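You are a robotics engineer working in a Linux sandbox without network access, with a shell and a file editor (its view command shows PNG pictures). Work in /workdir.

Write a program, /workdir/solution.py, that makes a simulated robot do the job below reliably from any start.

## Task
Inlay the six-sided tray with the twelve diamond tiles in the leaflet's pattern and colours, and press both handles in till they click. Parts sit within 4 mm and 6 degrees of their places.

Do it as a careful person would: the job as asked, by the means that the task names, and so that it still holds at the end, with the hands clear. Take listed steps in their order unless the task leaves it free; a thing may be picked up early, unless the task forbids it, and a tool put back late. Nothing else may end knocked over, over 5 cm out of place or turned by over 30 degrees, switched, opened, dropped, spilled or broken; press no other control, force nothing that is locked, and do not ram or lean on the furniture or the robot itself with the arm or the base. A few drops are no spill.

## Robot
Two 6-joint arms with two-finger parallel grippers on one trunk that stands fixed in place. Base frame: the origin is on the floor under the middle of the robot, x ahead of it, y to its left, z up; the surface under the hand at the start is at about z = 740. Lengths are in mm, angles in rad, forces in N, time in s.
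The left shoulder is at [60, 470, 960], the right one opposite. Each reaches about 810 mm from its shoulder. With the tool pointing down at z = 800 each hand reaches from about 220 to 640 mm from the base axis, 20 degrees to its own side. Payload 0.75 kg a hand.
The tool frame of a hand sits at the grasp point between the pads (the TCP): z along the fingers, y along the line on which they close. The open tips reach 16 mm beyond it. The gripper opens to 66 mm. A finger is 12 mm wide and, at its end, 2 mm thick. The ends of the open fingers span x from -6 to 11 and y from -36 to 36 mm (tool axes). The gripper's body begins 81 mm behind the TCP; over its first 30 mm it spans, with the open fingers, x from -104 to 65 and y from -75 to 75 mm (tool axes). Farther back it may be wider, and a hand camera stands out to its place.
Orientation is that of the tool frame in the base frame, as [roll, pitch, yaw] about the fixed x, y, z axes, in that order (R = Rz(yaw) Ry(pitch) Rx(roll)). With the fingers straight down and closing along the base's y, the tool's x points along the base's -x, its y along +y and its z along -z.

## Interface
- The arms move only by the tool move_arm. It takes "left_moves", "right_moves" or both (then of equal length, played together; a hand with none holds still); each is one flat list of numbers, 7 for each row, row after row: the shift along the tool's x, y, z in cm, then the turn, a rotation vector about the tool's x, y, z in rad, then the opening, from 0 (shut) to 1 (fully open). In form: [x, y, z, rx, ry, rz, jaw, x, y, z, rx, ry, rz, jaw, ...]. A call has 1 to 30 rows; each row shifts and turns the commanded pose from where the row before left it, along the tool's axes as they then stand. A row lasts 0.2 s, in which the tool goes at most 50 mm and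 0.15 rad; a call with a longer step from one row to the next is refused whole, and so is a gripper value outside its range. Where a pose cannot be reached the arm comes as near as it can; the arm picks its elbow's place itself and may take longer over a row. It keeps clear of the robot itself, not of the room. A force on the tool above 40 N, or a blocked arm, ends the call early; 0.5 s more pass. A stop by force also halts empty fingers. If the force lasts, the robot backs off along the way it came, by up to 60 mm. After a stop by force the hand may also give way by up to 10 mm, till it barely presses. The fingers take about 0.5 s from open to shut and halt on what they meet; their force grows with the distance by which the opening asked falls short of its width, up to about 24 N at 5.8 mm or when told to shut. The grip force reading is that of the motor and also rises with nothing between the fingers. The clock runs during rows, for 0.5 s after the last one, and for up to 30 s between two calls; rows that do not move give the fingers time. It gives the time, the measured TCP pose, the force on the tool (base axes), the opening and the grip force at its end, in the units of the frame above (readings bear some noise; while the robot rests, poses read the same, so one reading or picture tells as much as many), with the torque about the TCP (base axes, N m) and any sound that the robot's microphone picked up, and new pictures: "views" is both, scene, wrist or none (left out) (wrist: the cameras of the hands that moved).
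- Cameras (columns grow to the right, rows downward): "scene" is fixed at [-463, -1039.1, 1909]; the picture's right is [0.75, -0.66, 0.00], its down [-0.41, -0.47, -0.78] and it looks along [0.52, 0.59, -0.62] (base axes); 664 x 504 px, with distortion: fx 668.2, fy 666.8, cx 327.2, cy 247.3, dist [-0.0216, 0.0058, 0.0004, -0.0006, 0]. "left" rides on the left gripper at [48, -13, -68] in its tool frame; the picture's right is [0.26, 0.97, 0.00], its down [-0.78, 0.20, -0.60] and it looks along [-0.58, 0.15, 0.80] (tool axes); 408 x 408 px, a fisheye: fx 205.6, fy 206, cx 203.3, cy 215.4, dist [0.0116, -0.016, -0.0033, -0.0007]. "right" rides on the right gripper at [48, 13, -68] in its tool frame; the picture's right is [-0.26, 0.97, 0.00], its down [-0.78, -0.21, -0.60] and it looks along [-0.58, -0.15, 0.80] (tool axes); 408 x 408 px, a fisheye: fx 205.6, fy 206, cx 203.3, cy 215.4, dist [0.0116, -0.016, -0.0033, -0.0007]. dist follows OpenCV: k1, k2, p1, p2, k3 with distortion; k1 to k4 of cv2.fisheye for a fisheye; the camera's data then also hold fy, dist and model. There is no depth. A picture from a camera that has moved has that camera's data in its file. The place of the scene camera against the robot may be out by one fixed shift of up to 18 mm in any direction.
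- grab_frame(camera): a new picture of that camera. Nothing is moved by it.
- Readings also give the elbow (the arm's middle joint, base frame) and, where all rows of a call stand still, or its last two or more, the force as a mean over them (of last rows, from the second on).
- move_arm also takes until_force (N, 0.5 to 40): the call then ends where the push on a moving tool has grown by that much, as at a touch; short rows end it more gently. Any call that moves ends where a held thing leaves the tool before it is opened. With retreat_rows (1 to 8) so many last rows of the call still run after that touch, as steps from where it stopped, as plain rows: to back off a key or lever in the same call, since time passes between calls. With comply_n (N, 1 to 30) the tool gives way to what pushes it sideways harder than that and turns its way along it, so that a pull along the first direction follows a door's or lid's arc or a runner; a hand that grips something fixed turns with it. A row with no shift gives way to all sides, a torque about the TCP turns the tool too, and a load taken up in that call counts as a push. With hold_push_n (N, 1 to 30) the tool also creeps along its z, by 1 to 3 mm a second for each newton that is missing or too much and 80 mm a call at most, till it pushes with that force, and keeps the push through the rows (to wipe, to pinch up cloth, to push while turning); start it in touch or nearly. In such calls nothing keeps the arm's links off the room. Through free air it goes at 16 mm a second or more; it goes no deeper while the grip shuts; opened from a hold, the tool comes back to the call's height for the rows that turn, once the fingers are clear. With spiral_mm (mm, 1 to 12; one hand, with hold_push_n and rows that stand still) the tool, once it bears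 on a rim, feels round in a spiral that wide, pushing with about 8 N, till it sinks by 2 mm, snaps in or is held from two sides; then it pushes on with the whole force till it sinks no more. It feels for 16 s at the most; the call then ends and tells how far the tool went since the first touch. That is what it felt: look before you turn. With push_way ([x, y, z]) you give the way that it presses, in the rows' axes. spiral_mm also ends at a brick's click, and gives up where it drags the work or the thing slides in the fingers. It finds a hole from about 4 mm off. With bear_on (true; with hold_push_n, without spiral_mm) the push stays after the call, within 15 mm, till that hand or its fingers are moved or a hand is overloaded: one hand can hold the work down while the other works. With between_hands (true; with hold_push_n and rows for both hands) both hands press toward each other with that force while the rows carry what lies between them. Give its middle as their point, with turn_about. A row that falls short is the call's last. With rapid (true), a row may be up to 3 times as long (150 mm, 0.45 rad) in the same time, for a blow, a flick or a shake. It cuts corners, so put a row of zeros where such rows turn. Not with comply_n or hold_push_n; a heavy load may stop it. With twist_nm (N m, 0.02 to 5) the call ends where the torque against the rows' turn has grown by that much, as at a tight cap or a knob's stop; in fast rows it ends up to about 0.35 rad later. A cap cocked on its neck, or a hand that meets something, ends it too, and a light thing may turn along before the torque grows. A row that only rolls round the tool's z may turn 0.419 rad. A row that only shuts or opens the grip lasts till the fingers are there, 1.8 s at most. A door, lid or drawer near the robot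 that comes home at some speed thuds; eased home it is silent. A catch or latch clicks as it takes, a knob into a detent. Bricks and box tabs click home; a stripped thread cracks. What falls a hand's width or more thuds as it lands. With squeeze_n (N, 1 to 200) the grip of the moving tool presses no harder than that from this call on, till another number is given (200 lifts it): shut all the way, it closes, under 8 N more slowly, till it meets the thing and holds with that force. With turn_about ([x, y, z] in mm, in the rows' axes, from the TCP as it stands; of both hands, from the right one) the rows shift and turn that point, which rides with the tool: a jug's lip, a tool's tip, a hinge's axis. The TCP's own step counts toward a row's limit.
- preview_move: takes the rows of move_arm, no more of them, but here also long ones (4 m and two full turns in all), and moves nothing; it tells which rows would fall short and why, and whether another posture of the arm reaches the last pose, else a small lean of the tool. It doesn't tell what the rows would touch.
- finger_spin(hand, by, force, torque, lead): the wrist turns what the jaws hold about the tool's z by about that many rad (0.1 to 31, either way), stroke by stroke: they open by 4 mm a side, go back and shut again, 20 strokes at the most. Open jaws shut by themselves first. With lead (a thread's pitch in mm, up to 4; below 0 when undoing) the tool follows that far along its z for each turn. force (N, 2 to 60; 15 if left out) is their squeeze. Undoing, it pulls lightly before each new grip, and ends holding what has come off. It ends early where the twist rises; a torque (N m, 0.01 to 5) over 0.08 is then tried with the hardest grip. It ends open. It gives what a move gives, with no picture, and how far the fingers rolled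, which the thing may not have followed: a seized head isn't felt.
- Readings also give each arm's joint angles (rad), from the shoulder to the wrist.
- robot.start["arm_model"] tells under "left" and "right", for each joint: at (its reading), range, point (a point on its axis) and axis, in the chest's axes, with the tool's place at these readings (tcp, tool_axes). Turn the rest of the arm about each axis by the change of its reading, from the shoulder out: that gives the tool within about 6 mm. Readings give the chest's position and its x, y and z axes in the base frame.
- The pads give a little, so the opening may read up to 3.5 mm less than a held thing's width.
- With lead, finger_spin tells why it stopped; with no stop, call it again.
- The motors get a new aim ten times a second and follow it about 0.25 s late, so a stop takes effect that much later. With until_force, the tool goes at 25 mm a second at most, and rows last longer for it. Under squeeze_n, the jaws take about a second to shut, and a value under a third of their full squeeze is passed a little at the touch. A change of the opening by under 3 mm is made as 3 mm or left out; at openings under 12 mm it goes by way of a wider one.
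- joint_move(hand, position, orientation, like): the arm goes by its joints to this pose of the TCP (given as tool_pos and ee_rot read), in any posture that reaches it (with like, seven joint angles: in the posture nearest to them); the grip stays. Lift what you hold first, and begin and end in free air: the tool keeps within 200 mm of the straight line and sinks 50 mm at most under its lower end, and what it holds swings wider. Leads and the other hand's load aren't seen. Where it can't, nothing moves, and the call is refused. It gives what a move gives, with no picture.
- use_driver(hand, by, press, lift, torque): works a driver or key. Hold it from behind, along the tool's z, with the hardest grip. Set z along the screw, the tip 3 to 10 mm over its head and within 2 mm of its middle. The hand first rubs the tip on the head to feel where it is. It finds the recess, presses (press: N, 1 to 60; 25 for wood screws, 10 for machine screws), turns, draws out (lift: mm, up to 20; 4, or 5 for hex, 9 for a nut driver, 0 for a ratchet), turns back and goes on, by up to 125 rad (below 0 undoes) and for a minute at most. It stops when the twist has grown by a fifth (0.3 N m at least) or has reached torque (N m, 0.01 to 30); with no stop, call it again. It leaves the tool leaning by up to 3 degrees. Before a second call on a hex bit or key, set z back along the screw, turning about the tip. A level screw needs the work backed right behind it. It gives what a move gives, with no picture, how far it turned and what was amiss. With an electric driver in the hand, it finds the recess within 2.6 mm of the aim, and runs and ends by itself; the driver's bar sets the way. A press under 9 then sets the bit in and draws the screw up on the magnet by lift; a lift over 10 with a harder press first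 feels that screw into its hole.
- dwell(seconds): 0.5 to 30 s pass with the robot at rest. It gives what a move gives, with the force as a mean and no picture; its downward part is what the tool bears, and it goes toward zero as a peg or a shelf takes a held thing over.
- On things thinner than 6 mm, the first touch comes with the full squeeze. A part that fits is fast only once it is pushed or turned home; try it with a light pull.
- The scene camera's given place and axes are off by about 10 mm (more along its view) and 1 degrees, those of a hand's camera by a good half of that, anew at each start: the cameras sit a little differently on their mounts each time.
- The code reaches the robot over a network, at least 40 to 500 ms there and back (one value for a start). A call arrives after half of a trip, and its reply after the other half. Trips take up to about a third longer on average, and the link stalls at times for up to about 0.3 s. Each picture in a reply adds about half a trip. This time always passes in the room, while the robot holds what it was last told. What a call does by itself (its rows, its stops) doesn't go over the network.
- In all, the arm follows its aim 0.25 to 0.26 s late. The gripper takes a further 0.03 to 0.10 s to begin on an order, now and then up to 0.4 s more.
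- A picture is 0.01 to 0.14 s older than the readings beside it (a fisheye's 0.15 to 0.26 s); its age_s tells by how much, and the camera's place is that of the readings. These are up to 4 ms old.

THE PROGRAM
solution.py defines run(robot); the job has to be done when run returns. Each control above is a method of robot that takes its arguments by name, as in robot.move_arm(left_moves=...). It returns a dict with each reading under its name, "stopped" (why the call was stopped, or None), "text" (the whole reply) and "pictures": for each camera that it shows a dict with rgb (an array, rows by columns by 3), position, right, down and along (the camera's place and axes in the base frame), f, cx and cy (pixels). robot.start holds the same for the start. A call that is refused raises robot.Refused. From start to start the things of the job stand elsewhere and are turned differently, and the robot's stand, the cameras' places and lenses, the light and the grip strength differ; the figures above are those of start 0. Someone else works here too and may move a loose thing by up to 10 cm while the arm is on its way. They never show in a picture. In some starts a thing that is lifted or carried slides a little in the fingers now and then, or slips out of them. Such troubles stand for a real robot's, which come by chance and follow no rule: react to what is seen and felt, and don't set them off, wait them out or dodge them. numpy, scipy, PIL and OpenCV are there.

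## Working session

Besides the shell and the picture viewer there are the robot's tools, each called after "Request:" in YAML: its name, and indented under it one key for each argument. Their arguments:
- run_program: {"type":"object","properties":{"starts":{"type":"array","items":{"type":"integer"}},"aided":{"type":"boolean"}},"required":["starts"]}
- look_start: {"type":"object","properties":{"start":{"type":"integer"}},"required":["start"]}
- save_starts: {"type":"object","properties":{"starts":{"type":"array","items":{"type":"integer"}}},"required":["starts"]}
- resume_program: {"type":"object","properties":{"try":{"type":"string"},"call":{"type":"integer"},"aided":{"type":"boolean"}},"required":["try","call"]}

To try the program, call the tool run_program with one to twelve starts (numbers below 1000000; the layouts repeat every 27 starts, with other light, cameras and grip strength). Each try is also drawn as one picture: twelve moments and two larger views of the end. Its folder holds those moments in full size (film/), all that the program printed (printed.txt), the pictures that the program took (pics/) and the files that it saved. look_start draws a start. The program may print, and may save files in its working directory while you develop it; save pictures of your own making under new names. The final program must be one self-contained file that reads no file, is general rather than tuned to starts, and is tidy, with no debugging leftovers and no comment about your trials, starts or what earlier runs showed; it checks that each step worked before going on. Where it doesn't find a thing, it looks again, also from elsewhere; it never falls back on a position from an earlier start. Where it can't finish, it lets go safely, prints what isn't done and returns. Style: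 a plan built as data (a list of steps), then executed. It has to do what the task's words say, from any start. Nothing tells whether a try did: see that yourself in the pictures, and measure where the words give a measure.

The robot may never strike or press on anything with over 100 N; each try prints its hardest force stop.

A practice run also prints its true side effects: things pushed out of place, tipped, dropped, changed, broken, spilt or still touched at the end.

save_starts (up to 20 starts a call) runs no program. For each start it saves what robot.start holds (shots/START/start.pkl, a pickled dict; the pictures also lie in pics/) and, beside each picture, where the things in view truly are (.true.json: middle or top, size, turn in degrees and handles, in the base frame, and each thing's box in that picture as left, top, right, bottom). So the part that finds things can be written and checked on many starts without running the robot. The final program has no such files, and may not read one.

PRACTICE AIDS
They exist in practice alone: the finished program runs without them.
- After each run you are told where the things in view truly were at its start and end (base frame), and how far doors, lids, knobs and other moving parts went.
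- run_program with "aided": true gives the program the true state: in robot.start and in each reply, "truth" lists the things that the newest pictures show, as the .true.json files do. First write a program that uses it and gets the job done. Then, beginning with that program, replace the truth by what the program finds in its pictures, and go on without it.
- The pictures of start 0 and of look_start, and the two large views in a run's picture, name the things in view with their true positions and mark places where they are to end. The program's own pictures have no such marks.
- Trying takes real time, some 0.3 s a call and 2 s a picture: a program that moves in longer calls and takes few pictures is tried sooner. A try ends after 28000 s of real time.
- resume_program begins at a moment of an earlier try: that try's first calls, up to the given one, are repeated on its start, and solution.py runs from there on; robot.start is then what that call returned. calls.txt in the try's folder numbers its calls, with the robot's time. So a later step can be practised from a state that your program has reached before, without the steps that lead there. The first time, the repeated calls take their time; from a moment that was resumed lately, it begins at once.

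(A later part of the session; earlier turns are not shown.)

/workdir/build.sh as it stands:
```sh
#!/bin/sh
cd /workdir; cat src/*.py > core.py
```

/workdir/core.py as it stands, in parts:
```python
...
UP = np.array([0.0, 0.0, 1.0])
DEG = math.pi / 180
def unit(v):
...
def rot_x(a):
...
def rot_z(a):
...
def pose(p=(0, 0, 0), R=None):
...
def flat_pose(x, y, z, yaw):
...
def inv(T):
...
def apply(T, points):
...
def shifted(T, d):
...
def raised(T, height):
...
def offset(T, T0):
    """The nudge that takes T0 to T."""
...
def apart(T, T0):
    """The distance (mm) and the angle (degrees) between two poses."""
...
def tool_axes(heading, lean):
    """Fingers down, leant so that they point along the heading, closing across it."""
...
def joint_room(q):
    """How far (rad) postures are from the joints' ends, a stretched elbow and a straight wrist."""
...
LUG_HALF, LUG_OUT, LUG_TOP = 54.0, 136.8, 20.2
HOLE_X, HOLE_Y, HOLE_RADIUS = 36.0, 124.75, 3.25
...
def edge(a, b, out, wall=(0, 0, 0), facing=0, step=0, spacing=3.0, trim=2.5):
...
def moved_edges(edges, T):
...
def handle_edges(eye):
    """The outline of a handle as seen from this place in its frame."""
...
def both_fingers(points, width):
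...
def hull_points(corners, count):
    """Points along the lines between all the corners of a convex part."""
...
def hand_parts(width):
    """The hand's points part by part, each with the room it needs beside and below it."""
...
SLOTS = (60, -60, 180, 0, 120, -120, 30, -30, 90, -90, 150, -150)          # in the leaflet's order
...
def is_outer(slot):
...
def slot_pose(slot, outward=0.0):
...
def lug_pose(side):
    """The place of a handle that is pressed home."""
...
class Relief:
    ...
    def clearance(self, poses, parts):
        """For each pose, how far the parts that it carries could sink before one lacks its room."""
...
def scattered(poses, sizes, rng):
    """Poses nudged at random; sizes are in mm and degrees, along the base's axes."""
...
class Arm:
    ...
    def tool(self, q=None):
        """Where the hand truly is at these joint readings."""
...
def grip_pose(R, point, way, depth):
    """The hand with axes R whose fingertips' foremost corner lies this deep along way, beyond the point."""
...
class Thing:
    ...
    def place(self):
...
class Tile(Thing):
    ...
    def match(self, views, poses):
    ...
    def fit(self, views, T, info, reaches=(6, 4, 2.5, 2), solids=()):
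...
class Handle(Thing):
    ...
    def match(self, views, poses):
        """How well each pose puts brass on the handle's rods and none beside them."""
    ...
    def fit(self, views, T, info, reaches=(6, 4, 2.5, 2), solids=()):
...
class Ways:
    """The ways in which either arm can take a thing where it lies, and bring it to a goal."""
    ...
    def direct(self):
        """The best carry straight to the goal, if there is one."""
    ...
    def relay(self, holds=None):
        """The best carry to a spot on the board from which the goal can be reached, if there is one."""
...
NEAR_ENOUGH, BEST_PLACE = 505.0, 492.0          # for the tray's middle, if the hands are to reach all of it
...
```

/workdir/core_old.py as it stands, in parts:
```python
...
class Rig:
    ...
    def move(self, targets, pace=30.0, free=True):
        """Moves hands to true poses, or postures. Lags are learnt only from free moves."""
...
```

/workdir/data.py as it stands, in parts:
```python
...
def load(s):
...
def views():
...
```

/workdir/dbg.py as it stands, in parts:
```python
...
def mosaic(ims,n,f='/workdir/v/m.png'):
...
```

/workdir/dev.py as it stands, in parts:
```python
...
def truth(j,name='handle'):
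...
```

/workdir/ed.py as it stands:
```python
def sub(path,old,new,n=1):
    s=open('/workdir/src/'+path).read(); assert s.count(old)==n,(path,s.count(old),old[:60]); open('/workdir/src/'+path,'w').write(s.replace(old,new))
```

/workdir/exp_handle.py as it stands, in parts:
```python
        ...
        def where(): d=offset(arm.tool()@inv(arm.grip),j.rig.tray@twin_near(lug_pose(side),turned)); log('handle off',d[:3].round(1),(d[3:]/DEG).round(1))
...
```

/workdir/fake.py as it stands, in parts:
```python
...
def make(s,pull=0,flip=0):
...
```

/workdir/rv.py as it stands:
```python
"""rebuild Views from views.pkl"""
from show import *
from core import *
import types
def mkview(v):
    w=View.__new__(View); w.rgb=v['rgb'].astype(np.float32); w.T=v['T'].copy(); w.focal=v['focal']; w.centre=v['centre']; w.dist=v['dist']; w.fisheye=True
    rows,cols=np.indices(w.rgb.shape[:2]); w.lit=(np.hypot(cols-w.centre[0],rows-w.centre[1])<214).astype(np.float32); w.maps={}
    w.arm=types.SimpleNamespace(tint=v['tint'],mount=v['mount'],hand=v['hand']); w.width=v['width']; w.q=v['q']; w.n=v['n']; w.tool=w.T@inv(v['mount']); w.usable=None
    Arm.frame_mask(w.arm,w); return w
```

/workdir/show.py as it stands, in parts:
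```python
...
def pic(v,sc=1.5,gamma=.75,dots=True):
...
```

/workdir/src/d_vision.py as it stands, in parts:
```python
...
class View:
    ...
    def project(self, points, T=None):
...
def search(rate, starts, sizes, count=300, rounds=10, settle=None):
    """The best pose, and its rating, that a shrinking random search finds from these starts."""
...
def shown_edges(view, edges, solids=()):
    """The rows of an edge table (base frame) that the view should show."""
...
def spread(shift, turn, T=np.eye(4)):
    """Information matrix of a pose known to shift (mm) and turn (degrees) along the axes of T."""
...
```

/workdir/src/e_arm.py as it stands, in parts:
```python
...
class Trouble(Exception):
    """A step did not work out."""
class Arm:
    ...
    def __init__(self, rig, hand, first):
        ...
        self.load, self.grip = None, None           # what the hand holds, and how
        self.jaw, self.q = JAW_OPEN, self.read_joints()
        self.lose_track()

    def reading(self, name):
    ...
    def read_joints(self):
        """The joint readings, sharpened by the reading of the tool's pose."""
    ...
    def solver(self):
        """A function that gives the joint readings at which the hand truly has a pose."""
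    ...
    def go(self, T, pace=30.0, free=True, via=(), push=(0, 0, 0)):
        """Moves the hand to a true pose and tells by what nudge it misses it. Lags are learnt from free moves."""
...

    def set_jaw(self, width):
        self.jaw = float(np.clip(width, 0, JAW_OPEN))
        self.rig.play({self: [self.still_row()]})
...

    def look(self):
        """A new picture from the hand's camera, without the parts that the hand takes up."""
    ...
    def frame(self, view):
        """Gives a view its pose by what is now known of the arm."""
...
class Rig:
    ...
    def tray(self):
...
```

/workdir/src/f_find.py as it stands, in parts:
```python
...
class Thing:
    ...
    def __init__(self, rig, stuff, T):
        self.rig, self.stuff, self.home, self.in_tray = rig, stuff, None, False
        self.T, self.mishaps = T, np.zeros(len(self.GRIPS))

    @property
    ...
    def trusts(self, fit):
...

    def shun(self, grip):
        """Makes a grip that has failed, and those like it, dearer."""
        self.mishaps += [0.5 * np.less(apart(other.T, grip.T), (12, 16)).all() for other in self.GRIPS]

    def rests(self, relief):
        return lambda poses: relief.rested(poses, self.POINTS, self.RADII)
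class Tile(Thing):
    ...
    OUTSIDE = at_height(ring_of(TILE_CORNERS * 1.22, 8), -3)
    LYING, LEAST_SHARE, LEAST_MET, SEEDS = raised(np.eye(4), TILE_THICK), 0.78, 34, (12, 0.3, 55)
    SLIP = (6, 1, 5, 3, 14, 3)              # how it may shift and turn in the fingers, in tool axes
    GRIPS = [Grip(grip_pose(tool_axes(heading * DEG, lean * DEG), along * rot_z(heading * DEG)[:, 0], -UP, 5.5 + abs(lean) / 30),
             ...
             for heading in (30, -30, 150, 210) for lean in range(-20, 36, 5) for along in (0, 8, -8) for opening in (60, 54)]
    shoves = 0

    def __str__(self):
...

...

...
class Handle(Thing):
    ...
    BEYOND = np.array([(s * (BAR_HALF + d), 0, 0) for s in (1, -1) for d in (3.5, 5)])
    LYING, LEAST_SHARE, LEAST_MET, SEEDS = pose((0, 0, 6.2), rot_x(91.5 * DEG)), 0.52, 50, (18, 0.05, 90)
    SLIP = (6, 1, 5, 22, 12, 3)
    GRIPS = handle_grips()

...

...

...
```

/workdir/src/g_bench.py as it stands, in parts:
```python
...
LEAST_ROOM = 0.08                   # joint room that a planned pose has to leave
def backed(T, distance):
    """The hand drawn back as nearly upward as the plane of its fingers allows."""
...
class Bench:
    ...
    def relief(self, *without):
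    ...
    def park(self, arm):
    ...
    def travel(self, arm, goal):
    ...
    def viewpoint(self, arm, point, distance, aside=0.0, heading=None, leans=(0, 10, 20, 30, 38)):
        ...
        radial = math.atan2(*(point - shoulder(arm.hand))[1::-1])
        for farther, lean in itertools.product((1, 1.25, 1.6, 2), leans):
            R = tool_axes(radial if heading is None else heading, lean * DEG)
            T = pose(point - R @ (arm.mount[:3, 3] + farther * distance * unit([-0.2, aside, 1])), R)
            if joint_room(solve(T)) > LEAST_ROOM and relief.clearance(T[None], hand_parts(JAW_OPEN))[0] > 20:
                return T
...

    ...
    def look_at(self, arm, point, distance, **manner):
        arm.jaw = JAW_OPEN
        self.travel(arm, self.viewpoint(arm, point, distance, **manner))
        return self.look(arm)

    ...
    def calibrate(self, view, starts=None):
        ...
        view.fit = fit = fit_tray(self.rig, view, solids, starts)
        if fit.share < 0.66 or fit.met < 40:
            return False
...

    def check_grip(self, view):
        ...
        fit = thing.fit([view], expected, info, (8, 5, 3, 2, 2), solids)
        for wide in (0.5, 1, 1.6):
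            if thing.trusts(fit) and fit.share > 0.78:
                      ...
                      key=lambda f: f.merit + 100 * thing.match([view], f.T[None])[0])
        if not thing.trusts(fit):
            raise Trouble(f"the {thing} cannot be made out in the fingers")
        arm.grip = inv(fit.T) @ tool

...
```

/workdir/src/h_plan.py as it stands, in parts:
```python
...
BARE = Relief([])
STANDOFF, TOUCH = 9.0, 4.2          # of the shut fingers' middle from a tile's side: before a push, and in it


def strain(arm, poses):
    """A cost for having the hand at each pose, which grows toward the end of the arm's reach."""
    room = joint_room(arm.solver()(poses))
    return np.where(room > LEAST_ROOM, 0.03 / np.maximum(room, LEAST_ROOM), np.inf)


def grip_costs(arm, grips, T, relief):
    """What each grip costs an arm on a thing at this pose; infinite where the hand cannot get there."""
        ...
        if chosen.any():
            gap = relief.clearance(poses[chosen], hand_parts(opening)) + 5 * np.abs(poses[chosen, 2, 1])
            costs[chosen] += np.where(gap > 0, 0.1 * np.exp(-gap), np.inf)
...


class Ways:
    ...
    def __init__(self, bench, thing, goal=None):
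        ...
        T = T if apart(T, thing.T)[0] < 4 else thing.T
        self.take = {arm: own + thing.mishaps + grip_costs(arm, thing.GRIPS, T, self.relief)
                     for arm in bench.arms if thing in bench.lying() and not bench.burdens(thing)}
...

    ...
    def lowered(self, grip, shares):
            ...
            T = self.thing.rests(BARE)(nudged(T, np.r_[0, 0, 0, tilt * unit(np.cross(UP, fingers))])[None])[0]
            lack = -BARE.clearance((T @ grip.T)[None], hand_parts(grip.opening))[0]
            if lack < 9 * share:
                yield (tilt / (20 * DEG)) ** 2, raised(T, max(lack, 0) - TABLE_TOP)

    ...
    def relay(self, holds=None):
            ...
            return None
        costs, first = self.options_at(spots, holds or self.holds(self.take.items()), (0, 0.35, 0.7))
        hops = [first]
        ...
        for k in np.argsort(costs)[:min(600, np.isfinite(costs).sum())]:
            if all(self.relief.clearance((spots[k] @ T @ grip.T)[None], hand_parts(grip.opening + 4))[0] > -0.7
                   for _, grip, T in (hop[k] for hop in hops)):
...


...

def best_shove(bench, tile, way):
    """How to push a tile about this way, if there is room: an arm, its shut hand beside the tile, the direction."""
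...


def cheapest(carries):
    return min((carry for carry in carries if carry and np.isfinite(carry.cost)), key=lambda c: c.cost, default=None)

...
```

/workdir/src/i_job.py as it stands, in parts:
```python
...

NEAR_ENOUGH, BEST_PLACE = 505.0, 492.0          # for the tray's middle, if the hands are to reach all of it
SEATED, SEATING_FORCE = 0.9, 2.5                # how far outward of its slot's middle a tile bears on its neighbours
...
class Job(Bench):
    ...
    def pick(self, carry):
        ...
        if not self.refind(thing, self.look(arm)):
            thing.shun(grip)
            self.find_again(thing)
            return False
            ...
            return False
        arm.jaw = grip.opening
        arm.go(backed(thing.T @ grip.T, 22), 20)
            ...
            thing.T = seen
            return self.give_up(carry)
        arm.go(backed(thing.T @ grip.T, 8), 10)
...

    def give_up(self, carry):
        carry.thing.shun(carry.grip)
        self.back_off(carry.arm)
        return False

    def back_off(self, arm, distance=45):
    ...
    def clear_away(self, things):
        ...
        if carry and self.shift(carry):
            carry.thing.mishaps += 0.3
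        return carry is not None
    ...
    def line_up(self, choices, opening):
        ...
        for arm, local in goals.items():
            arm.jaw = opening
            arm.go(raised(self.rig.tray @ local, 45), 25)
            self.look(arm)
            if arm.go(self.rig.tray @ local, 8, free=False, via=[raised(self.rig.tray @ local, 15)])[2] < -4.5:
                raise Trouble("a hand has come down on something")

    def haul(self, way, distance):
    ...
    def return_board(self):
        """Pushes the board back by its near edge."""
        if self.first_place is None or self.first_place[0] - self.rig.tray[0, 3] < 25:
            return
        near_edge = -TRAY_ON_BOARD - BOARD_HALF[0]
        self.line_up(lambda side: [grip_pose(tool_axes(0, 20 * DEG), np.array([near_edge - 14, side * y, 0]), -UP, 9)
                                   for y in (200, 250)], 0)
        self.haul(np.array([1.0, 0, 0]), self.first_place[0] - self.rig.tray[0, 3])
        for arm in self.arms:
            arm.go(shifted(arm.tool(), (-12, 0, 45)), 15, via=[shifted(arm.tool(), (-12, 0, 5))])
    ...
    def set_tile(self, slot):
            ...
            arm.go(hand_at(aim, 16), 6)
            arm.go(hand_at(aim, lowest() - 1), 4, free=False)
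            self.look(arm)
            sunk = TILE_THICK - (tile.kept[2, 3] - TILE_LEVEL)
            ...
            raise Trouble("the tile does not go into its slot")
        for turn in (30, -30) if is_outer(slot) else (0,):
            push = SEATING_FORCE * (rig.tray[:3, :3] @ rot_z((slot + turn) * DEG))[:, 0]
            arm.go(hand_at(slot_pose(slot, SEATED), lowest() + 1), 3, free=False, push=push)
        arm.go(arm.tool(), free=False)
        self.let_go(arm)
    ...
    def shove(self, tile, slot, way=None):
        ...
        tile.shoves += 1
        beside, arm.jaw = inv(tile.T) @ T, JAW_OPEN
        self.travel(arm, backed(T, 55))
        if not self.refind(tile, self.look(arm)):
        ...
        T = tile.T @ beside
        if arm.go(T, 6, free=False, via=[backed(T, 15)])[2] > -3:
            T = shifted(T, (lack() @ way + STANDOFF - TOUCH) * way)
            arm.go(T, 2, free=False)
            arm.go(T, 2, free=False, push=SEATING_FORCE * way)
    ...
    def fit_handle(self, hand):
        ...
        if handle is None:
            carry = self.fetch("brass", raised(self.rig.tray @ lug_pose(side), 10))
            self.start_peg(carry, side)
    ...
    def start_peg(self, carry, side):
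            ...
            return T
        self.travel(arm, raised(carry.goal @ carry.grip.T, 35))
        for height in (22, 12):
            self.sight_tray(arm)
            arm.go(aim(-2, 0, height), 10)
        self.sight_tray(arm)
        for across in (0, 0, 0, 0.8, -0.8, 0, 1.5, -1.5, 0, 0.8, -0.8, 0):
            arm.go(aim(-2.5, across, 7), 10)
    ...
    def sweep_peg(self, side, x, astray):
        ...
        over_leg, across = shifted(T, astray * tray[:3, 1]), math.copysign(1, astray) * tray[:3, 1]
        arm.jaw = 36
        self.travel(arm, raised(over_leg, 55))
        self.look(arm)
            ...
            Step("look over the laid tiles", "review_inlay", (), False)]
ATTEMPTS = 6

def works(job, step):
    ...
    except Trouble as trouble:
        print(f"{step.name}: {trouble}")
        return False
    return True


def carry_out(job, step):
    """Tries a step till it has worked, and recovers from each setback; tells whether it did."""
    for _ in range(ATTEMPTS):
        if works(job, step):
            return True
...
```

View /workdir/v/m.png

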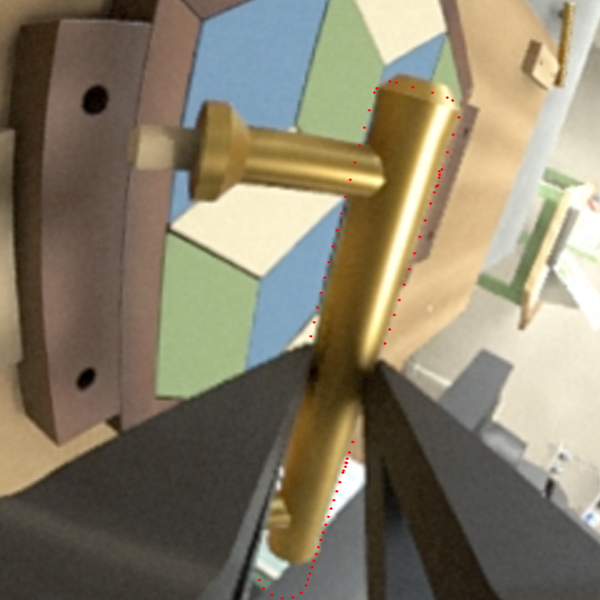

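```bash
cd /workdir && cat > t23.py <<'E'
from rv import *
import pickle,sys,time
V=pickle.load(open(f'runs/027_start21/views.pkl','rb'))
v=V[221]; w=mkview(v); tool=w.tool
rig=types.SimpleNamespace(tray=np.eye(4)); h=Handle(rig,'brass',flat_pose(900,0,0,0))
res=[]
for turn in (-100,-80,-60,-40,40,60,80,100):
  for dz in (0,4,8,12):
    R=rot_x(turn*DEG)@tool_axes(0,0); G=grip_pose(R,np.zeros(3),rot_x(turn*DEG)@-UP,10.)
    for dx in(-8,-4,0,4,8):
        T=tool@pose((dx,0,dz))@inv(G); f=h.fit([w],T,spread((4,1,3),(6,6,3),tool),(8,5,3,2,2)); res.append((f.merit,f.met,f.sought,turn,dz,dx,h.match([w],f.T[None])[0],offset(inv(tool)@f.T,inv(tool)@T),f))
res.sort(key=lambda r:-r[0])
for r in res[:6]: print(np.round(r[:7],2),r[7][:3].round(1),(r[7][3:]/DEG).round(1))
f=res[0][-1]; print((inv(tool)@f.T).round(2))
for sizes,n in(((6,1,5,22,12,3),400),((6,1,8,22,12,3),400),((6,2,8,22,12,3),800)):
    R=rot_x(res[0][3]/abs(res[0][3])*60*DEG)@tool_axes(0,0); G=grip_pose(R,np.zeros(3),-R[:,2]*-1,10.)
    t=time.time(); g,r=search(lambda P:h.match([w],tool@P),[inv(G)],sizes,n,12); ff=h.fit([w],tool@g,spread((3,1.5,3),5,tool)); print(sizes,round(r,2),g[:3,3].round(1),ff.met,ff.sought,np.round(apart(ff.T,f.T),1),round(time.time()-t,2))
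e=shown_edges(w,moved_edges(handle_edges(apply(inv(f.T),w.T[:3,3])),f.T)); v['drawn']=[(w.project(e[:,:3]),f.met,f.sought,'t')]
mosaic([pic(v,2.5)[120:720,150:750]],1)
E
python t23.py; sed -n 20,98p src/d_vision.py
```

```text
[ 13.6   88.   124.   100.     8.     0.     0.55] [-0.7  0.4  2.7] [10.7  0.1 -0. ]
[ 13.    88.   125.   100.     4.     0.     0.56] [-0.7  0.3  6.1] [12.6 -0.8  0.2]
[  5.6   80.   124.   100.    12.     0.     0.56] [-0.7  0.6 -0.8] [12.7 -0.2 -0. ]
[  3.8   77.   122.   100.     8.    -4.     0.54] [3.  0.5 2.7] [ 3.8  0.7 -0.3]
[-13.    38.    85.   -40.     4.     0.     0.41] [-0.9 -0.8  0.7] [ 6.9  0.9 -0.3]
[-14.6   49.   106.    40.     0.     0.     0.52] [-1.1 -1.4  1.6] [-0.6 -3.6  0.6]
[[-1.    0.    0.   -0.7 ]
 [ 0.   -0.35  0.94  0.41]
 [ 0.    0.94  0.35 16.74]
 [ 0.    0.    0.    1.  ]]
(6, 1, 5, 22, 12, 3) 0.67 [-1.4 -0.5 14.1] 63 125 [ 1.  23.6] 0.07
(6, 1, 8, 22, 12, 3) 0.67 [-1.1 -0.5 13.2] 61 124 [ 2.9 29.2] 0.06
(6, 2, 8, 22, 12, 3) 0.67 [-1.2 -0.5 13.2] 55 122 [ 4.7 32.1] 0.09
        r = np.hypot(c[..., 0], c[..., 1]) + 1e-9
        t = np.arctan2(r, c[..., 2])
        s = np.minimum(t, 1.3) ** 2
        xy = c[..., :2] * (t * (1 + s * (k[0] + s * (k[1] + s * (k[2] + s * k[3])))) / r)[..., None]
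        return xy * self.focal + self.centre

    def sample(self, uv, image=None):
        uv = np.asarray(uv, np.float32)
        grid = uv.reshape(len(uv), -1, 2)
        values = cv2.remap(self.rgb if image is None else image, grid, None, cv2.INTER_LINEAR)
        return values.reshape(uv.shape[:-1] + values.shape[2:])

    def cover(self, points, T=None, grow=1):
        """Leaves out the part of the picture that the hull of these points takes up."""
        a, b = np.triu_indices(len(points), 1)
        mask = np.zeros(self.usable.shape, np.uint8)
        uv = self.project(np.vstack([points, (points[a] + points[b]) / 2]), T)
        cv2.fillConvexPoly(mask, cv2.convexHull(np.round(uv).astype(np.int32)), 1)
        self.usable[cv2.dilate(mask, np.ones((3, 3), np.uint8), iterations=grow) > 0] = 0

    def sees(self, uv):
        return self.sample(uv, self.usable) > 0.99

    def tints(self):
        """Red and blue against green, and green itself, as logarithms."""
        light = np.log(cv2.GaussianBlur(self.rgb, (0, 0), 0.6) + 6)
        return light[..., 0] - light[..., 1], light[..., 2] - light[..., 1], light[..., 1]

    def evidence(self, stuff):
        """For each pixel: 1 where it looks like this stuff, -1 where not, 0 where it is hidden."""
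        if stuff not in self.maps:
            self.maps[stuff] = likeness(self, stuff).astype(np.float32) * 2 - 1
        return self.maps[stuff] * self.usable


def ramp(x, low, high):
    return np.clip((x - low) / (high - low), 0, 1)


def board_tint(views):
    """The tint of the board's wood in one camera's pictures: the measure for all other colours."""
    tints = np.vstack([np.stack(view.tints(), -1)[(view.usable > 0) & (view.rgb.max(2) < 245)] for view in views])
    tint = np.array([0.2, -0.38])
    for reach in (0.2, 0.12, 0.07, 0.05):
        tint = np.median(tints[(np.linalg.norm(tints[:, :2] - tint, axis=1) < reach) & (tints[:, 2] > 4.2), :2], 0)
    return tint


def likeness(view, stuff):
    red, blue, light = view.tints()
    red, blue, burnt = red - view.arm.tint[0], blue - view.arm.tint[1], ramp(view.rgb.max(2), 240, 250)
    if stuff == "blue":
        return ramp(blue - red, 0.7, 0.88)
    if stuff == "green":
        return ramp(-red - blue, 0.13, 0.24) * ramp(-red, 0.12, 0.22) * (1 - ramp(view.rgb[..., 0], 225, 245))
    if stuff == "cream":
        plain = ramp(blue - red, 0.17, 0.27) * ramp(blue - red, 0.5, 0.42) * ramp(np.abs(red + blue - 0.04), 0.15, 0.09)
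        return plain + burnt * (ramp(blue, 0.09, 0.16) * ramp(blue, 0.44, 0.36) - plain)
    if stuff == "walnut":
        return ramp(red + 0.65 * blue, 0.05, 0.11) * ramp(red, -0.16, -0.08)
    brass = (ramp(-blue, 0.1, 0.3) * ramp(red, -0.26, -0.16)).astype(np.float32)
    disc = cv2.getStructuringElement(cv2.MORPH_ELLIPSE, (15, 15))
    gleam = ramp(cv2.morphologyEx(light, cv2.MORPH_TOPHAT, disc), 0.08, 0.22)
    return np.maximum(brass, gleam * cv2.dilate(cv2.blur(brass, (3, 3)), disc[2:-2, 2:-2]) * ramp(red, -0.3, -0.24))


def agreement(views, stuff, points):
    """The mean evidence at sets of points (one set a row), summed over the views."""
    return sum(view.sample(view.project(points), view.evidence(stuff)).mean(1) for view in views)


def scattered(poses, sizes, rng):
    """Poses nudged at random; sizes are in mm and degrees, along the base's axes."""
    d, poses = rng.normal(size=(len(poses), 6)) * sizes, poses.copy()
    poses[:, :3, 3] += d[:, :3]
    poses[:, :3, :3] = Rotation.from_rotvec(d[:, 3:] * DEG).as_matrix() @ poses[:, :3, :3]
    return poses
```

```bash
cd /workdir && cp -r src src_v27 && python - <<'E'
from ed import sub
# arm: guard and sore poses
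sub('e_arm.py','''        self.jaw, self.q = JAW_OPEN, self.read_joints()
''','''        self.jaw, self.q = JAW_OPEN, self.read_joints()
        self.shunned = []                           # poses at which the present step has met trouble
''')
sub('e_arm.py','''    def set_jaw(self, width):
''','''    def shun(self):
        self.shunned.append(self.tool())

    def troubles_near(self, poses):
        """How many of the shunned poses each of these is like."""
        return sum((np.linalg.norm(poses[..., :2, 3] - T[:2, 3], axis=-1) < 45)
                   & ((poses[..., :3, :3] * T[:3, :3]).sum((-1, -2)) > 1 + 2 * math.cos(12 * DEG)) for T in self.shunned)

    def open(self, width=JAW_OPEN):
        """Has the empty fingers open to this width with the next move."""
        if self.load:
            raise Trouble(f"the {self.hand} hand is not free")
        self.jaw = width

    def set_jaw(self, width):
''')
sub('f_find.py','''        self.T, self.mishaps = T, np.zeros(len(self.GRIPS))
''','''        self.T, self.moves, self.shoves = T, 0, 0
''')
sub('f_find.py','''    def shun(self, grip):
        """Makes a grip that has failed, and those like it, dearer."""
        self.mishaps += [0.5 * np.less(apart(other.T, grip.T), (12, 16)).all() for other in self.GRIPS]

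''','')
sub('f_find.py','''    shoves = 0
''','')
sub('h_plan.py','''    """A cost for having the hand at each pose, which grows toward the end of the arm's reach."""
    room = joint_room(arm.solver()(poses))
    return np.where(room > LEAST_ROOM, 0.03 / np.maximum(room, LEAST_ROOM), np.inf)
''','''    """A cost for having the hand at each pose, which grows toward the end of the arm's reach and with past troubles."""
    room = joint_room(arm.solver()(poses))
    return np.where(room > LEAST_ROOM, 0.03 / np.maximum(room, LEAST_ROOM), np.inf) + 0.3 * arm.troubles_near(poses)
''')
sub('h_plan.py','own + thing.mishaps + grip_costs','own + 0.3 * thing.moves + grip_costs')
sub('h_plan.py','if lack < 9 * share:','if lack < 13 * share ** 2:')
sub('h_plan.py','(0, 0.35, 0.7))','(0, 0.35, 0.7, 1))')
sub('h_plan.py','''STANDOFF, TOUCH = 9.0, 4.2          # of the shut fingers' middle from a tile's side: before a push, and in it
''','''STANDOFF = 4.5                      # of the shut fingers from what they are about to push
PUSHER = np.array([p for p in np.vstack(both_fingers(hull_points(FINGER_END, 41), 0)) if p[2] > TIP - 12])
''')
s=open('src/h_plan.py').read(); a=s.index('def best_shove'); b=s.index('def cheapest')
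s=s[:a]+'''def pushing_pose(R, point, way, depth):
    """The shut hand with axes R, about to push this way on a wall whose top edge runs through the point."""
    T = grip_pose(R, point, -UP, depth)
    ahead = apply(T, PUSHER) - point
    return shifted(T, -((ahead[ahead[:, 2] < 0] @ way).max() + STANDOFF) * way)


def shove_options():
    """The hand's poses from which a tile can be pushed by a side, the directions, and costs; in the tile's frame."""
    options = []
    for bearing, turn, lean, along in itertools.product((60, 120, 240, 300), range(0, 360, 15), range(0, 41, 8), (0, 7, -7)):
        way, side, _ = rot_z(bearing * DEG).T
        T = pushing_pose(tool_axes((bearing + turn) * DEG, lean * DEG), along * side - TILE_WIDTH / 2 * way, way, 6.5)
        options.append((T, way, 0.3 * (lean / 30) ** 2 + abs(along) / 20 + 0.3 * abs(math.cos(turn * DEG))))
    return [np.array(column) for column in zip(*options)]


SHOVES = shove_options()


def best_shove(bench, tile, way):
    """How to push a tile about this way, if there is room: an arm, its shut hand beside the tile, the direction."""
    poses, ways = tile.T @ SHOVES[0], unit(SHOVES[1] @ tile.T[:3, :3].T * [1, 1, 0])
    costs = SHOVES[2] - 3 * ways @ unit(way)
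    costs[(bench.relief(tile).clearance(poses, hand_parts(0)) < 0) | (ways @ unit(way) < 0.3)] = np.inf
    costs = np.array([costs + 2 * np.maximum(strain(arm, poses), strain(arm, pose(45 * UP) @ poses)) for arm in bench.arms])
    if np.isinf(costs.min()):
        return None
    best = costs.min(0).argmin()
    return bench.arms[costs[:, best].argmin()], poses[best], ways[best]


'''+s[b:]
open('src/h_plan.py','w').write(s)
# bench
sub('g_bench.py','''        for farther, lean in itertools.product((1, 1.25, 1.6, 2), leans):
            R = tool_axes(radial if heading is None else heading, lean * DEG)
            T = pose(point - R @ (arm.mount[:3, 3] + farther * distance * unit([-0.2, aside, 1])), R)
            if joint_room''','''        axes = [tool_axes(radial if heading is None else heading, lean * DEG) for lean in leans]
        poses = [pose(point - R @ (arm.mount[:3, 3] + farther * distance * unit([-0.2, aside, 1])), R)
                 for farther in (1, 1.25, 1.6, 2) for R in axes]
        for T in sorted(poses, key=arm.troubles_near):
            if joint_room''')
sub('g_bench.py','''        arm.jaw = JAW_OPEN
''','''        arm.open()
''',2)
sub('g_bench.py','fit.share < 0.66 or','fit.share < 0.62 or')
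s=open('src/g_bench.py').read(); a=s.index('        for wide in (0.5, 1, 1.6):'); b=s.index('        if not thing.trusts(fit):\n            raise Trouble(f"the {thing} cannot')
s=s[:a]+'''        for wide in (0.6, 1.5):
            if thing.trusts(fit) and fit.share > thing.SURE_SHARE:
                break
            sizes = wide * np.array(thing.SLIP)
            guess, _ = search(lambda poses: thing.match([view], tool @ poses), [inv(arm.grip)], sizes, 400, 12)
            starts = tool @ scattered(np.array([guess] * 16), sizes * np.repeat([0.3, 0.7], 3), np.random.default_rng(0))
            fits = [thing.fit([view], T, spread((3, 1.5, 3), 6, tool), solids=solids) for T in [tool @ guess, *starts]]
            fit = max(fit, *fits, key=lambda f: f.merit + 100 * thing.match([view], f.T[None])[0])
'''+s[b:]
open('src/g_bench.py','w').write(s)
sub('f_find.py','''    LYING, LEAST_SHARE, LEAST_MET, SEEDS = raised(np.eye(4), TILE_THICK), 0.78, 34, (12, 0.3, 55)
''','''    LYING, SEEDS = raised(np.eye(4), TILE_THICK), (12, 0.3, 55)
    LEAST_MET, LEAST_SHARE, SURE_SHARE = 34, 0.76, 0.85
''')
sub('f_find.py','''    LYING, LEAST_SHARE, LEAST_MET, SEEDS = pose((0, 0, 6.2), rot_x(91.5 * DEG)), 0.52, 50, (18, 0.05, 90)
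''','''    LYING, SEEDS = pose((0, 0, 6.2), rot_x(91.5 * DEG)), (18, 0.05, 90)
    LEAST_MET, LEAST_SHARE, SURE_SHARE = 50, 0.52, 0.75
''')
# job
J='i_job.py'
sub(J,'NEAR_ENOUGH, BEST_PLACE = 505.0, 492.0 ','NEAR_ENOUGH, BEST_PLACE = 512.0, 475.0 ')
sub(J,'''        arm.jaw = JAW_OPEN
        self.travel(arm, backed(planned''','''        arm.open()
        self.travel(arm, backed(planned''')
sub(J,'''            thing.shun(grip)
''','''            arm.shun()
''')
sub(J,'arm.jaw = grip.opening','arm.open(grip.opening)')
sub(J,'return self.give_up(carry)','return self.give_up(arm)',3)
sub(J,'''    def give_up(self, carry):
        carry.thing.shun(carry.grip)
        self.back_off(carry.arm)
''','''    def give_up(self, arm):
        arm.shun()
        self.back_off(arm)
''')
sub(J,'carry.thing.mishaps += 0.3','carry.thing.moves += 1')
sub(J,'''            arm.jaw = JAW_OPEN
            self.park(arm)''','''            arm.open()
            self.park(arm)''')
sub(J,'''            arm.jaw = opening
            arm.go(raised(self.rig.tray @ local, 45), 25)
            self.look(arm)
            if arm.go(self.rig.tray @ local, 8, free=False, via=[raised(self.rig.tray @ local, 15)])[2] < -4.5:
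''','''            arm.open(opening)
            arm.go(raised(self.rig.tray @ local, 45), 25)
            self.look(arm)
            for height in (24, 14):
                arm.go(raised(self.rig.tray @ local, height), 10)
            if arm.go(self.rig.tray @ local, 6, free=False)[2] < -5:
''')
sub(J,'''        """Pushes the board back by its near edge."""
        if self.first_place is None or self.first_place[0] - self.rig.tray[0, 3] < 25:
            return
        near_edge = -TRAY_ON_BOARD - BOARD_HALF[0]
        self.line_up(lambda side: [grip_pose(tool_axes(0, 20 * DEG), np.array([near_edge - 14, side * y, 0]), -UP, 9)
                                   for y in (200, 250)], 0)
        self.haul(np.array([1.0, 0, 0]), self.first_place[0] - self.rig.tray[0, 3])
''','''        """Pushes the board back by the near ends of the tray's lugs."""
        if self.first_place is None or self.first_place[0] - self.rig.tray[0, 3] < 25:
            return
        way = np.array([1.0, 0, 0])
        self.line_up(lambda side: [pushing_pose(tool_axes(0, 30 * DEG), np.array([-LUG_HALF - 3, side * HOLE_Y, LUG_TOP]), way, 9)], 0)
        self.haul(way, self.first_place[0] - self.rig.tray[0, 3] + STANDOFF + 6)
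''')
sub(J,'''            arm.go(hand_at(aim, lowest() - 1), 4, free=False)
''','''            too_low = max(0, arm.go(hand_at(aim, lowest()), 4, free=False)[2])
''')
sub(J,'''        for turn in (30, -30) if is_outer(slot) else (0,):
            push = SEATING_FORCE * (rig.tray[:3, :3] @ rot_z((slot + turn) * DEG))[:, 0]
            arm.go(hand_at(slot_pose(slot, SEATED), lowest() + 1), 3, free=False, push=push)
''','''        for turn in (0, 30, -30) if is_outer(slot) else (0, 0):
            push = SEATING_FORCE * (rig.tray[:3, :3] @ rot_z((slot + turn) * DEG))[:, 0]
            miss = arm.go(hand_at(slot_pose(slot, SEATED), lowest() + 1 + too_low), 3, free=False, push=push)
            too_low = np.clip(0.3 * too_low + 0.7 * miss[2] if miss[2] < too_low else miss[2], -2, 7)
''')
sub(J,'''        beside, arm.jaw = inv(tile.T) @ T, JAW_OPEN
''','''        beside = inv(tile.T) @ T
        arm.open()
''')
sub(J,'''        if arm.go(T, 6, free=False, via=[backed(T, 15)])[2] > -3:
            T = shifted(T, (lack() @ way + STANDOFF - TOUCH) * way)
''','''        for height in (22, 12):
            arm.go(raised(T, height), 10)
        if arm.go(T, 6, free=False)[2] > -4:
            T = shifted(T, (lack() @ way + STANDOFF) * way)
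''')
sub(J,'raised(self.rig.tray @ lug_pose(side), 10))','raised(self.rig.tray @ lug_pose(side), 4))')
sub(J,'self.travel(arm, raised(carry.goal @ carry.grip.T, 35))','self.travel(arm, raised(carry.goal @ carry.grip.T, 40))')
sub(J,'''        arm.jaw = 36
''','''        arm.open(36)
''')
sub(J,'''        arm.jaw = JAW_OPEN
        self.travel(arm, raised(T, 50))''','''        arm.open()
        self.travel(arm, raised(T, 50))''')
sub(J,'ATTEMPTS = 6','ATTEMPTS = 9')
sub(J,'''        print(f"{step.name}: {trouble}")
''','''        print(f"{step.name}: {trouble}")
        for arm in job.arms:
            arm.shun()
''')
sub(J,'''    for _ in range(ATTEMPTS):
        if works''','''    for arm in job.arms:
        arm.shunned.clear()
    for _ in range(ATTEMPTS):
        if works''')
E
grep -n "too_low" src/i_job.py
```

```text
230:            too_low = max(0, arm.go(hand_at(aim, lowest()), 4, free=False)[2])
241:            miss = arm.go(hand_at(slot_pose(slot, SEATED), lowest() + 1 + too_low), 3, free=False, push=push)
242:            too_low = np.clip(0.3 * too_low + 0.7 * miss[2] if miss[2] < too_low else miss[2], -2, 7)
```

```bash
cd /workdir && python - <<'E'
from ed import sub
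J='i_job.py'
sub(J,'''            too_low = max(0, arm.go(hand_at(aim, lowest()), 4, free=False)[2])
''','''            miss = arm.go(hand_at(aim, lowest() - 0.5), 4, free=False)
''')
sub(J,'''            miss = arm.go(hand_at(slot_pose(slot, SEATED), lowest() + 1 + too_low), 3, free=False, push=push)
            too_low = np.clip(0.3 * too_low + 0.7 * miss[2] if miss[2] < too_low else miss[2], -2, 7)
''','''            height = lowest() + 0.8 + np.clip(0.7 * miss[2], -1.5, 5)
            miss = arm.go(hand_at(slot_pose(slot, SEATED), height), 3, free=False, push=push)
''')
E
./build.sh; cat fake.py | head -40; cat > t24.py <<'E'
from fake import *
import time
t=time.time(); import core; print(len(SHOVES[0]))
E
python t24.py
```

```text
import pickle,types
from core import *
from tr import truth
def handle_pose(x,flip=0):
    """truth: yaw 0 = bar along y; centre of bounding box"""
    best=None
    for s in (1,-1):
        R=rot_z((x['yaw']-90)*DEG)@rot_x(s*x['tilt']*DEG)
        T=pose(np.array(x['centre'])+R@np.array([0,0,16.5]),R)
        if s==(1 if not flip else -1): best=T
    return best
def make(s,pull=0,flip=0):
    robot=types.SimpleNamespace(start=pickle.load(open(f'/workdir/shots/{s}/start.pkl','rb')))
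    j=Job(robot); T=truth(s); tr=[x for x in T if x['name']=='six-sided tray'][0]
    j.rig.state[:3]=[tr['centre'][0]-pull,tr['centre'][1],0]; j.leaflet=flat_pose(tr['centre'][0]+290,tr['centre'][1],740,0)
    for x in T:
        if 'tile' in x['name']: j.things.append(Tile(j.rig,x['name'].split()[0],flat_pose(x['centre'][0]-pull,x['centre'][1],x['centre'][2]+6,x['yaw']*DEG)))
        if 'handle' in x['name']:
            rel=j.relief(); c=[shifted(handle_pose(x,f),(-pull,0,0)) for f in (0,1)]
            def misfit(T):
                P=apply(T,Handle.POINTS); g=P[:,2]-Handle.RADII-rel.height(P); bar=np.abs(Handle.POINTS[:,2])<1
                return abs(g.min())+abs(g[~bar&(Handle.POINTS[:,2]<-20)].min())*.3+abs(g[bar].min())*.3
            c.sort(key=misfit); T=c[flip] if misfit(c[1])-misfit(c[0])<1 else c[0]
            j.things.append(Handle(j.rig,'brass',T))
    return j
1728
```

```bash
cd /workdir && cat > t24.py <<'E'
from fake import *
import time
for s in range(27):
    x=[t for t in truth(s) if t['name']=='six-sided tray'][0]['centre']; pull=x[0]-BEST_PLACE if x[0]>NEAR_ENOUGH else 0
    j=make(s,pull); out=[]
    j.things=[t for t in j.things if isinstance(t,Handle)]; H=list(j.things)
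    for slot in SLOTS:
        t=Tile(j.rig,'blue',j.rig.tray@slot_pose(slot,-2)); t.home=slot; j.things.append(t)
        if is_outer(slot) and s in(0,2,7,15,9):
            for turn in(30,-30):
                b=best_shove(j,t,rot_z((slot+turn)*DEG)[:,0]); 
                if b is None or b[2]@rot_z((slot+turn)*DEG)[:,0]<.9: out.append(f'NOSHOVE{slot}{turn:+}')
                elif abs(slot)<=60: out.append(f"{slot}{turn:+}:{b[0].hand[0]}{math.acos(-b[1][2,2])/DEG:.0f}/{abs(b[1][:3,1]@b[2]):.1f}")
    for side in(1,-1):
        ways=[Ways(j,h,raised(j.rig.tray@lug_pose(side),4)) for h in H]; h=max(ways,key=lambda w:w.thing.place[1]*side)
        c=h.direct(); r=None if c else h.relay()
        out.append(f"D{c.cost:.1f}" if c else f"R{r.cost:.1f}" if r else 'NONE')
    print(s,x[:2],' '.join(out))
j.things=[t for t in j.things if isinstance(t,Tile)]+[Handle(j.rig,'brass',j.rig.tray@lug_pose(s)) for s in(1,-1)]
T=j.rig.tray@pushing_pose(tool_axes(0,30*DEG),np.array([-LUG_HALF-3,HOLE_Y,LUG_TOP]),np.array([1.,0,0]),9)
print([j.relief().clearance(pose((dx,0,0))@T[None],[p]).round(1) for dx in(0,4) for p in hand_parts(0)])
E
time python t24.py
```

```text
0 [545.0, 25.0] 60+30:l16/1.0 60-30:l16/1.0 -60+30:r16/1.0 -60-30:r24/1.0 0+30:l24/1.0 0-30:l24/0.7 NONE D0.7
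1 [595.0, 25.0] NONE NONE
2 [495.0, -25.0] 60+30:l32/1.0 60-30:l24/1.0 -60+30:r16/1.0 -60-30:r24/1.0 0+30:r24/0.5 0-30:r32/1.0 NONE D1.1
3 [595.0, 75.0] D0.6 NONE
4 [595.0, 25.0] D0.4 D1.1
5 [545.0, -25.0] NONE NONE
6 [495.0, -25.0] D1.2 D1.4
7 [445.0, 125.0] 60+30:l8/1.0 60-30:l0/1.0 -60+30:l8/1.0 -60-30:l8/1.0 0+30:l8/1.0 0-30:l0/1.0 NONE D0.7
8 [595.0, 75.0] NONE NONE
9 [495.0, 75.0] 60+30:l16/1.0 60-30:l8/1.0 -60+30:r32/1.0 -60-30:l24/1.0 0+30:l24/1.0 0-30:l16/0.5 NONE NONE
10 [495.0, -25.0] NONE D0.6
11 [495.0, 75.0] NONE NONE
12 [495.0, 75.0] NONE D0.5
13 [495.0, 75.0] NONE D1.4
14 [495.0, -25.0] NONE NONE
15 [495.0, 75.0] 60+30:l16/1.0 60-30:l8/1.0 -60+30:r32/1.0 -60-30:l24/1.0 0+30:l24/1.0 0-30:l16/0.5 D0.7 NONE
16 [495.0, 75.0] NONE D0.6
17 [495.0, -75.0] NONE NONE
18 [495.0, -25.0] NONE D1.1
19 [495.0, -25.0] NONE NONE
20 [495.0, 25.0] D1.3 D0.6
21 [545.0, 25.0] D0.6 D1.2
22 [495.0, 75.0] NONE NONE
23 [495.0, -25.0] D1.2 D1.5
24 [595.0, -25.0] D0.6 D1.2
25 [545.0, -75.0] D0.6 D0.6
26 [495.0, -25.0] D1.0 NONE
[array([11.8]), array([8.3]), array([41.3]), array([11.8]), array([8.3]), array([41.3])]
real	0m37.307s
user	0m36.404s
sys	0m0.495s
```

```bash
cd /workdir && python - <<'E'
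from ed import sub
P='h_plan.py'
sub(P,'''def grip_costs(''','''def room_under(relief, poses, opening):
    """How far the hand could sink at these poses; the lower finger of a tilted one may just brush."""
    return relief.clearance(poses, hand_parts(opening)) + 5 * np.abs(poses[:, 2, 1])


def grip_costs(''')
sub(P,'gap = relief.clearance(poses[chosen], hand_parts(opening)) + 5 * np.abs(poses[chosen, 2, 1])','gap = room_under(relief, poses[chosen], opening)')
sub(P,'lack = -BARE.clearance((T @ grip.T)[None], hand_parts(grip.opening))[0]','lack = -room_under(BARE, (T @ grip.T)[None], grip.opening)[0]')
sub(P,'if all(self.relief.clearance((spots[k] @ T @ grip.T)[None], hand_parts(grip.opening + 4))[0] > -0.7','if all(room_under(self.relief, (spots[k] @ T @ grip.T)[None], grip.opening + 4)[0] > -1')
E
./build.sh; python t24.py | sed -E 's/-?[0-9]+[+-]30:[^ ]+ //g' | tr '\n' ';'
```

```text
0 [545.0, 25.0] R1.1 D0.7;1 [595.0, 25.0] R1.1 R1.2;2 [495.0, -25.0] R1.5 D1.1;3 [595.0, 75.0] D0.6 R1.8;4 [595.0, 25.0] D0.4 D1.1;5 [545.0, -25.0] R1.4 R1.1;6 [495.0, -25.0] D1.2 D1.4;7 [445.0, 125.0] R1.0 D0.7;8 [595.0, 75.0] R1.0 R3.0;9 [495.0, 75.0] R1.6 R1.3;10 [495.0, -25.0] R1.9 D0.6;11 [495.0, 75.0] R1.4 R3.5;12 [495.0, 75.0] R2.9 D0.5;13 [495.0, 75.0] R1.9 D1.4;14 [495.0, -25.0] R1.4 R3.1;15 [495.0, 75.0] D0.7 R2.1;16 [495.0, 75.0] R1.3 D0.6;17 [495.0, -75.0] R2.1 R3.0;18 [495.0, -25.0] R3.0 D1.1;19 [495.0, -25.0] R1.5 R1.2;20 [495.0, 25.0] D1.3 D0.6;21 [545.0, 25.0] D0.6 D1.2;22 [495.0, 75.0] R2.9 R1.5;23 [495.0, -25.0] D1.2 D1.5;24 [595.0, -25.0] D0.6 D1.2;25 [545.0, -75.0] D0.6 D0.6;26 [495.0, -25.0] D1.0 R1.3;[array([11.8]), array([8.3]), array([41.3]), array([11.8]), array([8.3]), array([41.3])];
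```

Request:
run_program:
  starts: [4,8,3,14,12,17]
  aided: true

```text
start 4: the program ran to its end; ended at 4252 s after 1690 calls; force stops 1, the hardest at 40 N; side effects: none; picture: runs/028_start4/film.png
truly, at the start (base frame, mm): cream diamond tile middle [450.0, 257.0, 761.0], turned -86.0 degrees; cream diamond tile middle [632.0, -190.0, 761.0], turned 88.0 degrees; cream diamond tile middle [548.0, 377.0, 761.0], turned -88.0 degrees; cream diamond tile middle [548.0, -327.0, 761.0], turned -93.0 degrees; green diamond tile middle [538.0, -207.0, 761.0], turned -95.0 degrees; green diamond tile middle [626.0, 257.0, 761.0], turned -88.0 degrees; green diamond tile middle [636.0, -327.0, 761.0], turned -93.0 degrees; green diamond tile middle [453.0, 416.0, 761.0], turned -98.0 degrees; blue diamond tile middle [636.0, 377.0, 761.0], turned -88.0 degrees; blue diamond tile middle [450.0, -207.0, 761.0], turned -93.0 degrees; blue diamond tile middle [540.0, 245.0, 761.0], turned 85.0 degrees; blue diamond tile middle [448.0, -417.0, 756.0], turned -19.0 degrees; brass handle middle [676.0, 395.0, 770.0], turned 48.0 degrees; brass handle middle [695.0, -459.0, 747.0], turned -87.0 degrees; inlay carrying board middle [575.0, 25.0, 753.0], turned -90.0 degrees; six-sided tray middle [595.0, 25.0, 765.0], turned -90.0 degrees
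truly, at the end (base frame, mm): cream diamond tile middle [684.0, 23.0, 769.0], turned -91.0 degrees; cream diamond tile middle [602.0, 73.0, 769.0], turned 89.0 degrees; cream diamond tile middle [518.0, 25.0, 769.0], turned 89.0 degrees; cream diamond tile middle [601.0, -24.0, 769.0], turned 89.0 degrees; green diamond tile middle [641.0, -50.0, 769.0], turned -151.0 degrees; green diamond tile middle [561.0, 97.0, 769.0], turned 30.0 degrees; green diamond tile middle [560.0, 1.0, 769.0], turned 29.0 degrees; green diamond tile middle [643.0, 48.0, 769.0], turned 29.0 degrees; blue diamond tile middle [560.0, 49.0, 769.0], turned -31.0 degrees; blue diamond tile middle [559.0, -47.0, 769.0], turned -31.0 degrees; blue diamond tile middle [643.0, 97.0, 769.0], turned 149.0 degrees; blue diamond tile middle [642.0, 0.0, 769.0], turned -31.0 degrees; brass handle middle [601.0, -100.0, 789.0], turned -91.0 degrees; brass handle middle [604.0, 149.0, 789.0], turned -91.0 degrees
find the tiles and the handles: not found: blue tile
lay the tile at 120 degrees: the tray cannot be made out
lay the tile at 30 degrees: the green tile cannot be made out in the fingers
lay the tile at 90 degrees: a blue tile does not lie as it did
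look over the laid tiles: not found: cream tile
lay the tile at 90 degrees: no cream part could be taken up
press the right handle in: the tray cannot be made out
press the right handle in: the tray cannot be made out
press the right handle in: the tray cannot be made out
press the right handle in: the tray cannot be made out
press the right handle in: the tray cannot be made out
empty the hands: a move was stopped: stopped in row 10 (left hand): the held thing left the tool; the commanded pose is now the measured one
press the right handle in: a move was stopped: stopped in row 18 (right hand): the held thing left the tool; the commanded pose is now the measured one
put the board back: a move was stopped: stopped in row 11 (right hand): the arm was blocked (hand on something outside); the commanded pose is now the measured one
put the board back: a move was stopped: stopped in row 21 (left hand): the force on the tool passed its limit at 40 N (the readings are from after the stop); the commanded pose is now the measured one
DONE []

start 8: the simulator could not run this start; take another

start 3: the simulator could not run this start; take another

start 14: the simulator could not run this start; take another

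start 12: the simulator could not run this start; take another

start 17: the simulator could not run this start; take another
```

```bash
cd /workdir; ls -d runs/028*; for d in runs/028*; do echo $d $(ls $d | tr '\n' ' ') $(stat -c %y $d/log.txt | cut -c12-19) $(tail -1 $d/log.txt | cut -c1-100); done; free -m; ps aux --sort=-rss | head -5 | cut -c1-150
```

```text
runs/028_start12
runs/028_start14
runs/028_start17
runs/028_start3
runs/028_start4
runs/028_start8
runs/028_start12 cp_draw_board.pkl log.txt pics printed.txt solution.py 08:06:51 742 tray view116 128 142 [ 0.8 0.6 -0.1] [ 0.03 -0.03 -0.25]
runs/028_start14 cp_draw_board.pkl log.txt pics printed.txt solution.py 08:13:47 817 tray view115 96 100 [-0. 1.2 0. ] [-0.04 -0.01 -0.04]
runs/028_start17 cp_draw_board.pkl cp_lay_tile30.pkl log.txt pics printed.txt solution.py 08:13:47 725 < relay = <1.01 green(318.9,216.9,813.0 y78.8 t0.5) L w47/55.8 c0.00 tool-tilt4 ->(336.1,2.
runs/028_start3 cp_draw_board.pkl cp_lay_tile30.pkl log.txt pics printed.txt solution.py 08:06:51 712 tray view84 62 74 [ 0.3 -0. 0. ] [-0.01 -0.03 0.12]
runs/028_start4 calls.txt cp_draw_board.pkl cp_fit_handleleft.pkl cp_fit_handleright.pkl cp_lay_tile30.pkl film film.png log.txt pics printed.txt rec.npy solution.py views.pkl 09:02:30 4252 FINAL 30 green out,side,z [-0.9 -0.5 -2. ] [-0.9 -2.6 0.6]
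runs/028_start8 cp_draw_board.pkl cp_lay_tile30.pkl log.txt pics printed.txt solution.py 07:43:38 683 go L (322.6,-154.9,784.7 y133.7 t34.8) miss [-1. -0.8 0.6] [-0.3 -0.2 0. ] F [-1.8, 4.9,
               total        used        free      shared  buff/cache   available
Mem:            3984         327        3699          13         164        3657
Swap:              0           0           0
USER       PID %CPU %MEM    VSZ   RSS TTY      STAT START   TIME COMMAND
root         1  0.4  0.3  66008 13952 ?        S<Ll 01:54   1:45 /process_api --firecracker-init --addr 0.0.0.0:2024 --max-ws-buffer-size 32768 --bloc
agent     6710  0.0  0.1   7112  4224 ?        R    09:06   0:00 ps aux --sort=-rss
agent     6712  0.0  0.0   7696  3384 ?        S    09:06   0:00 cut -c1-150
```

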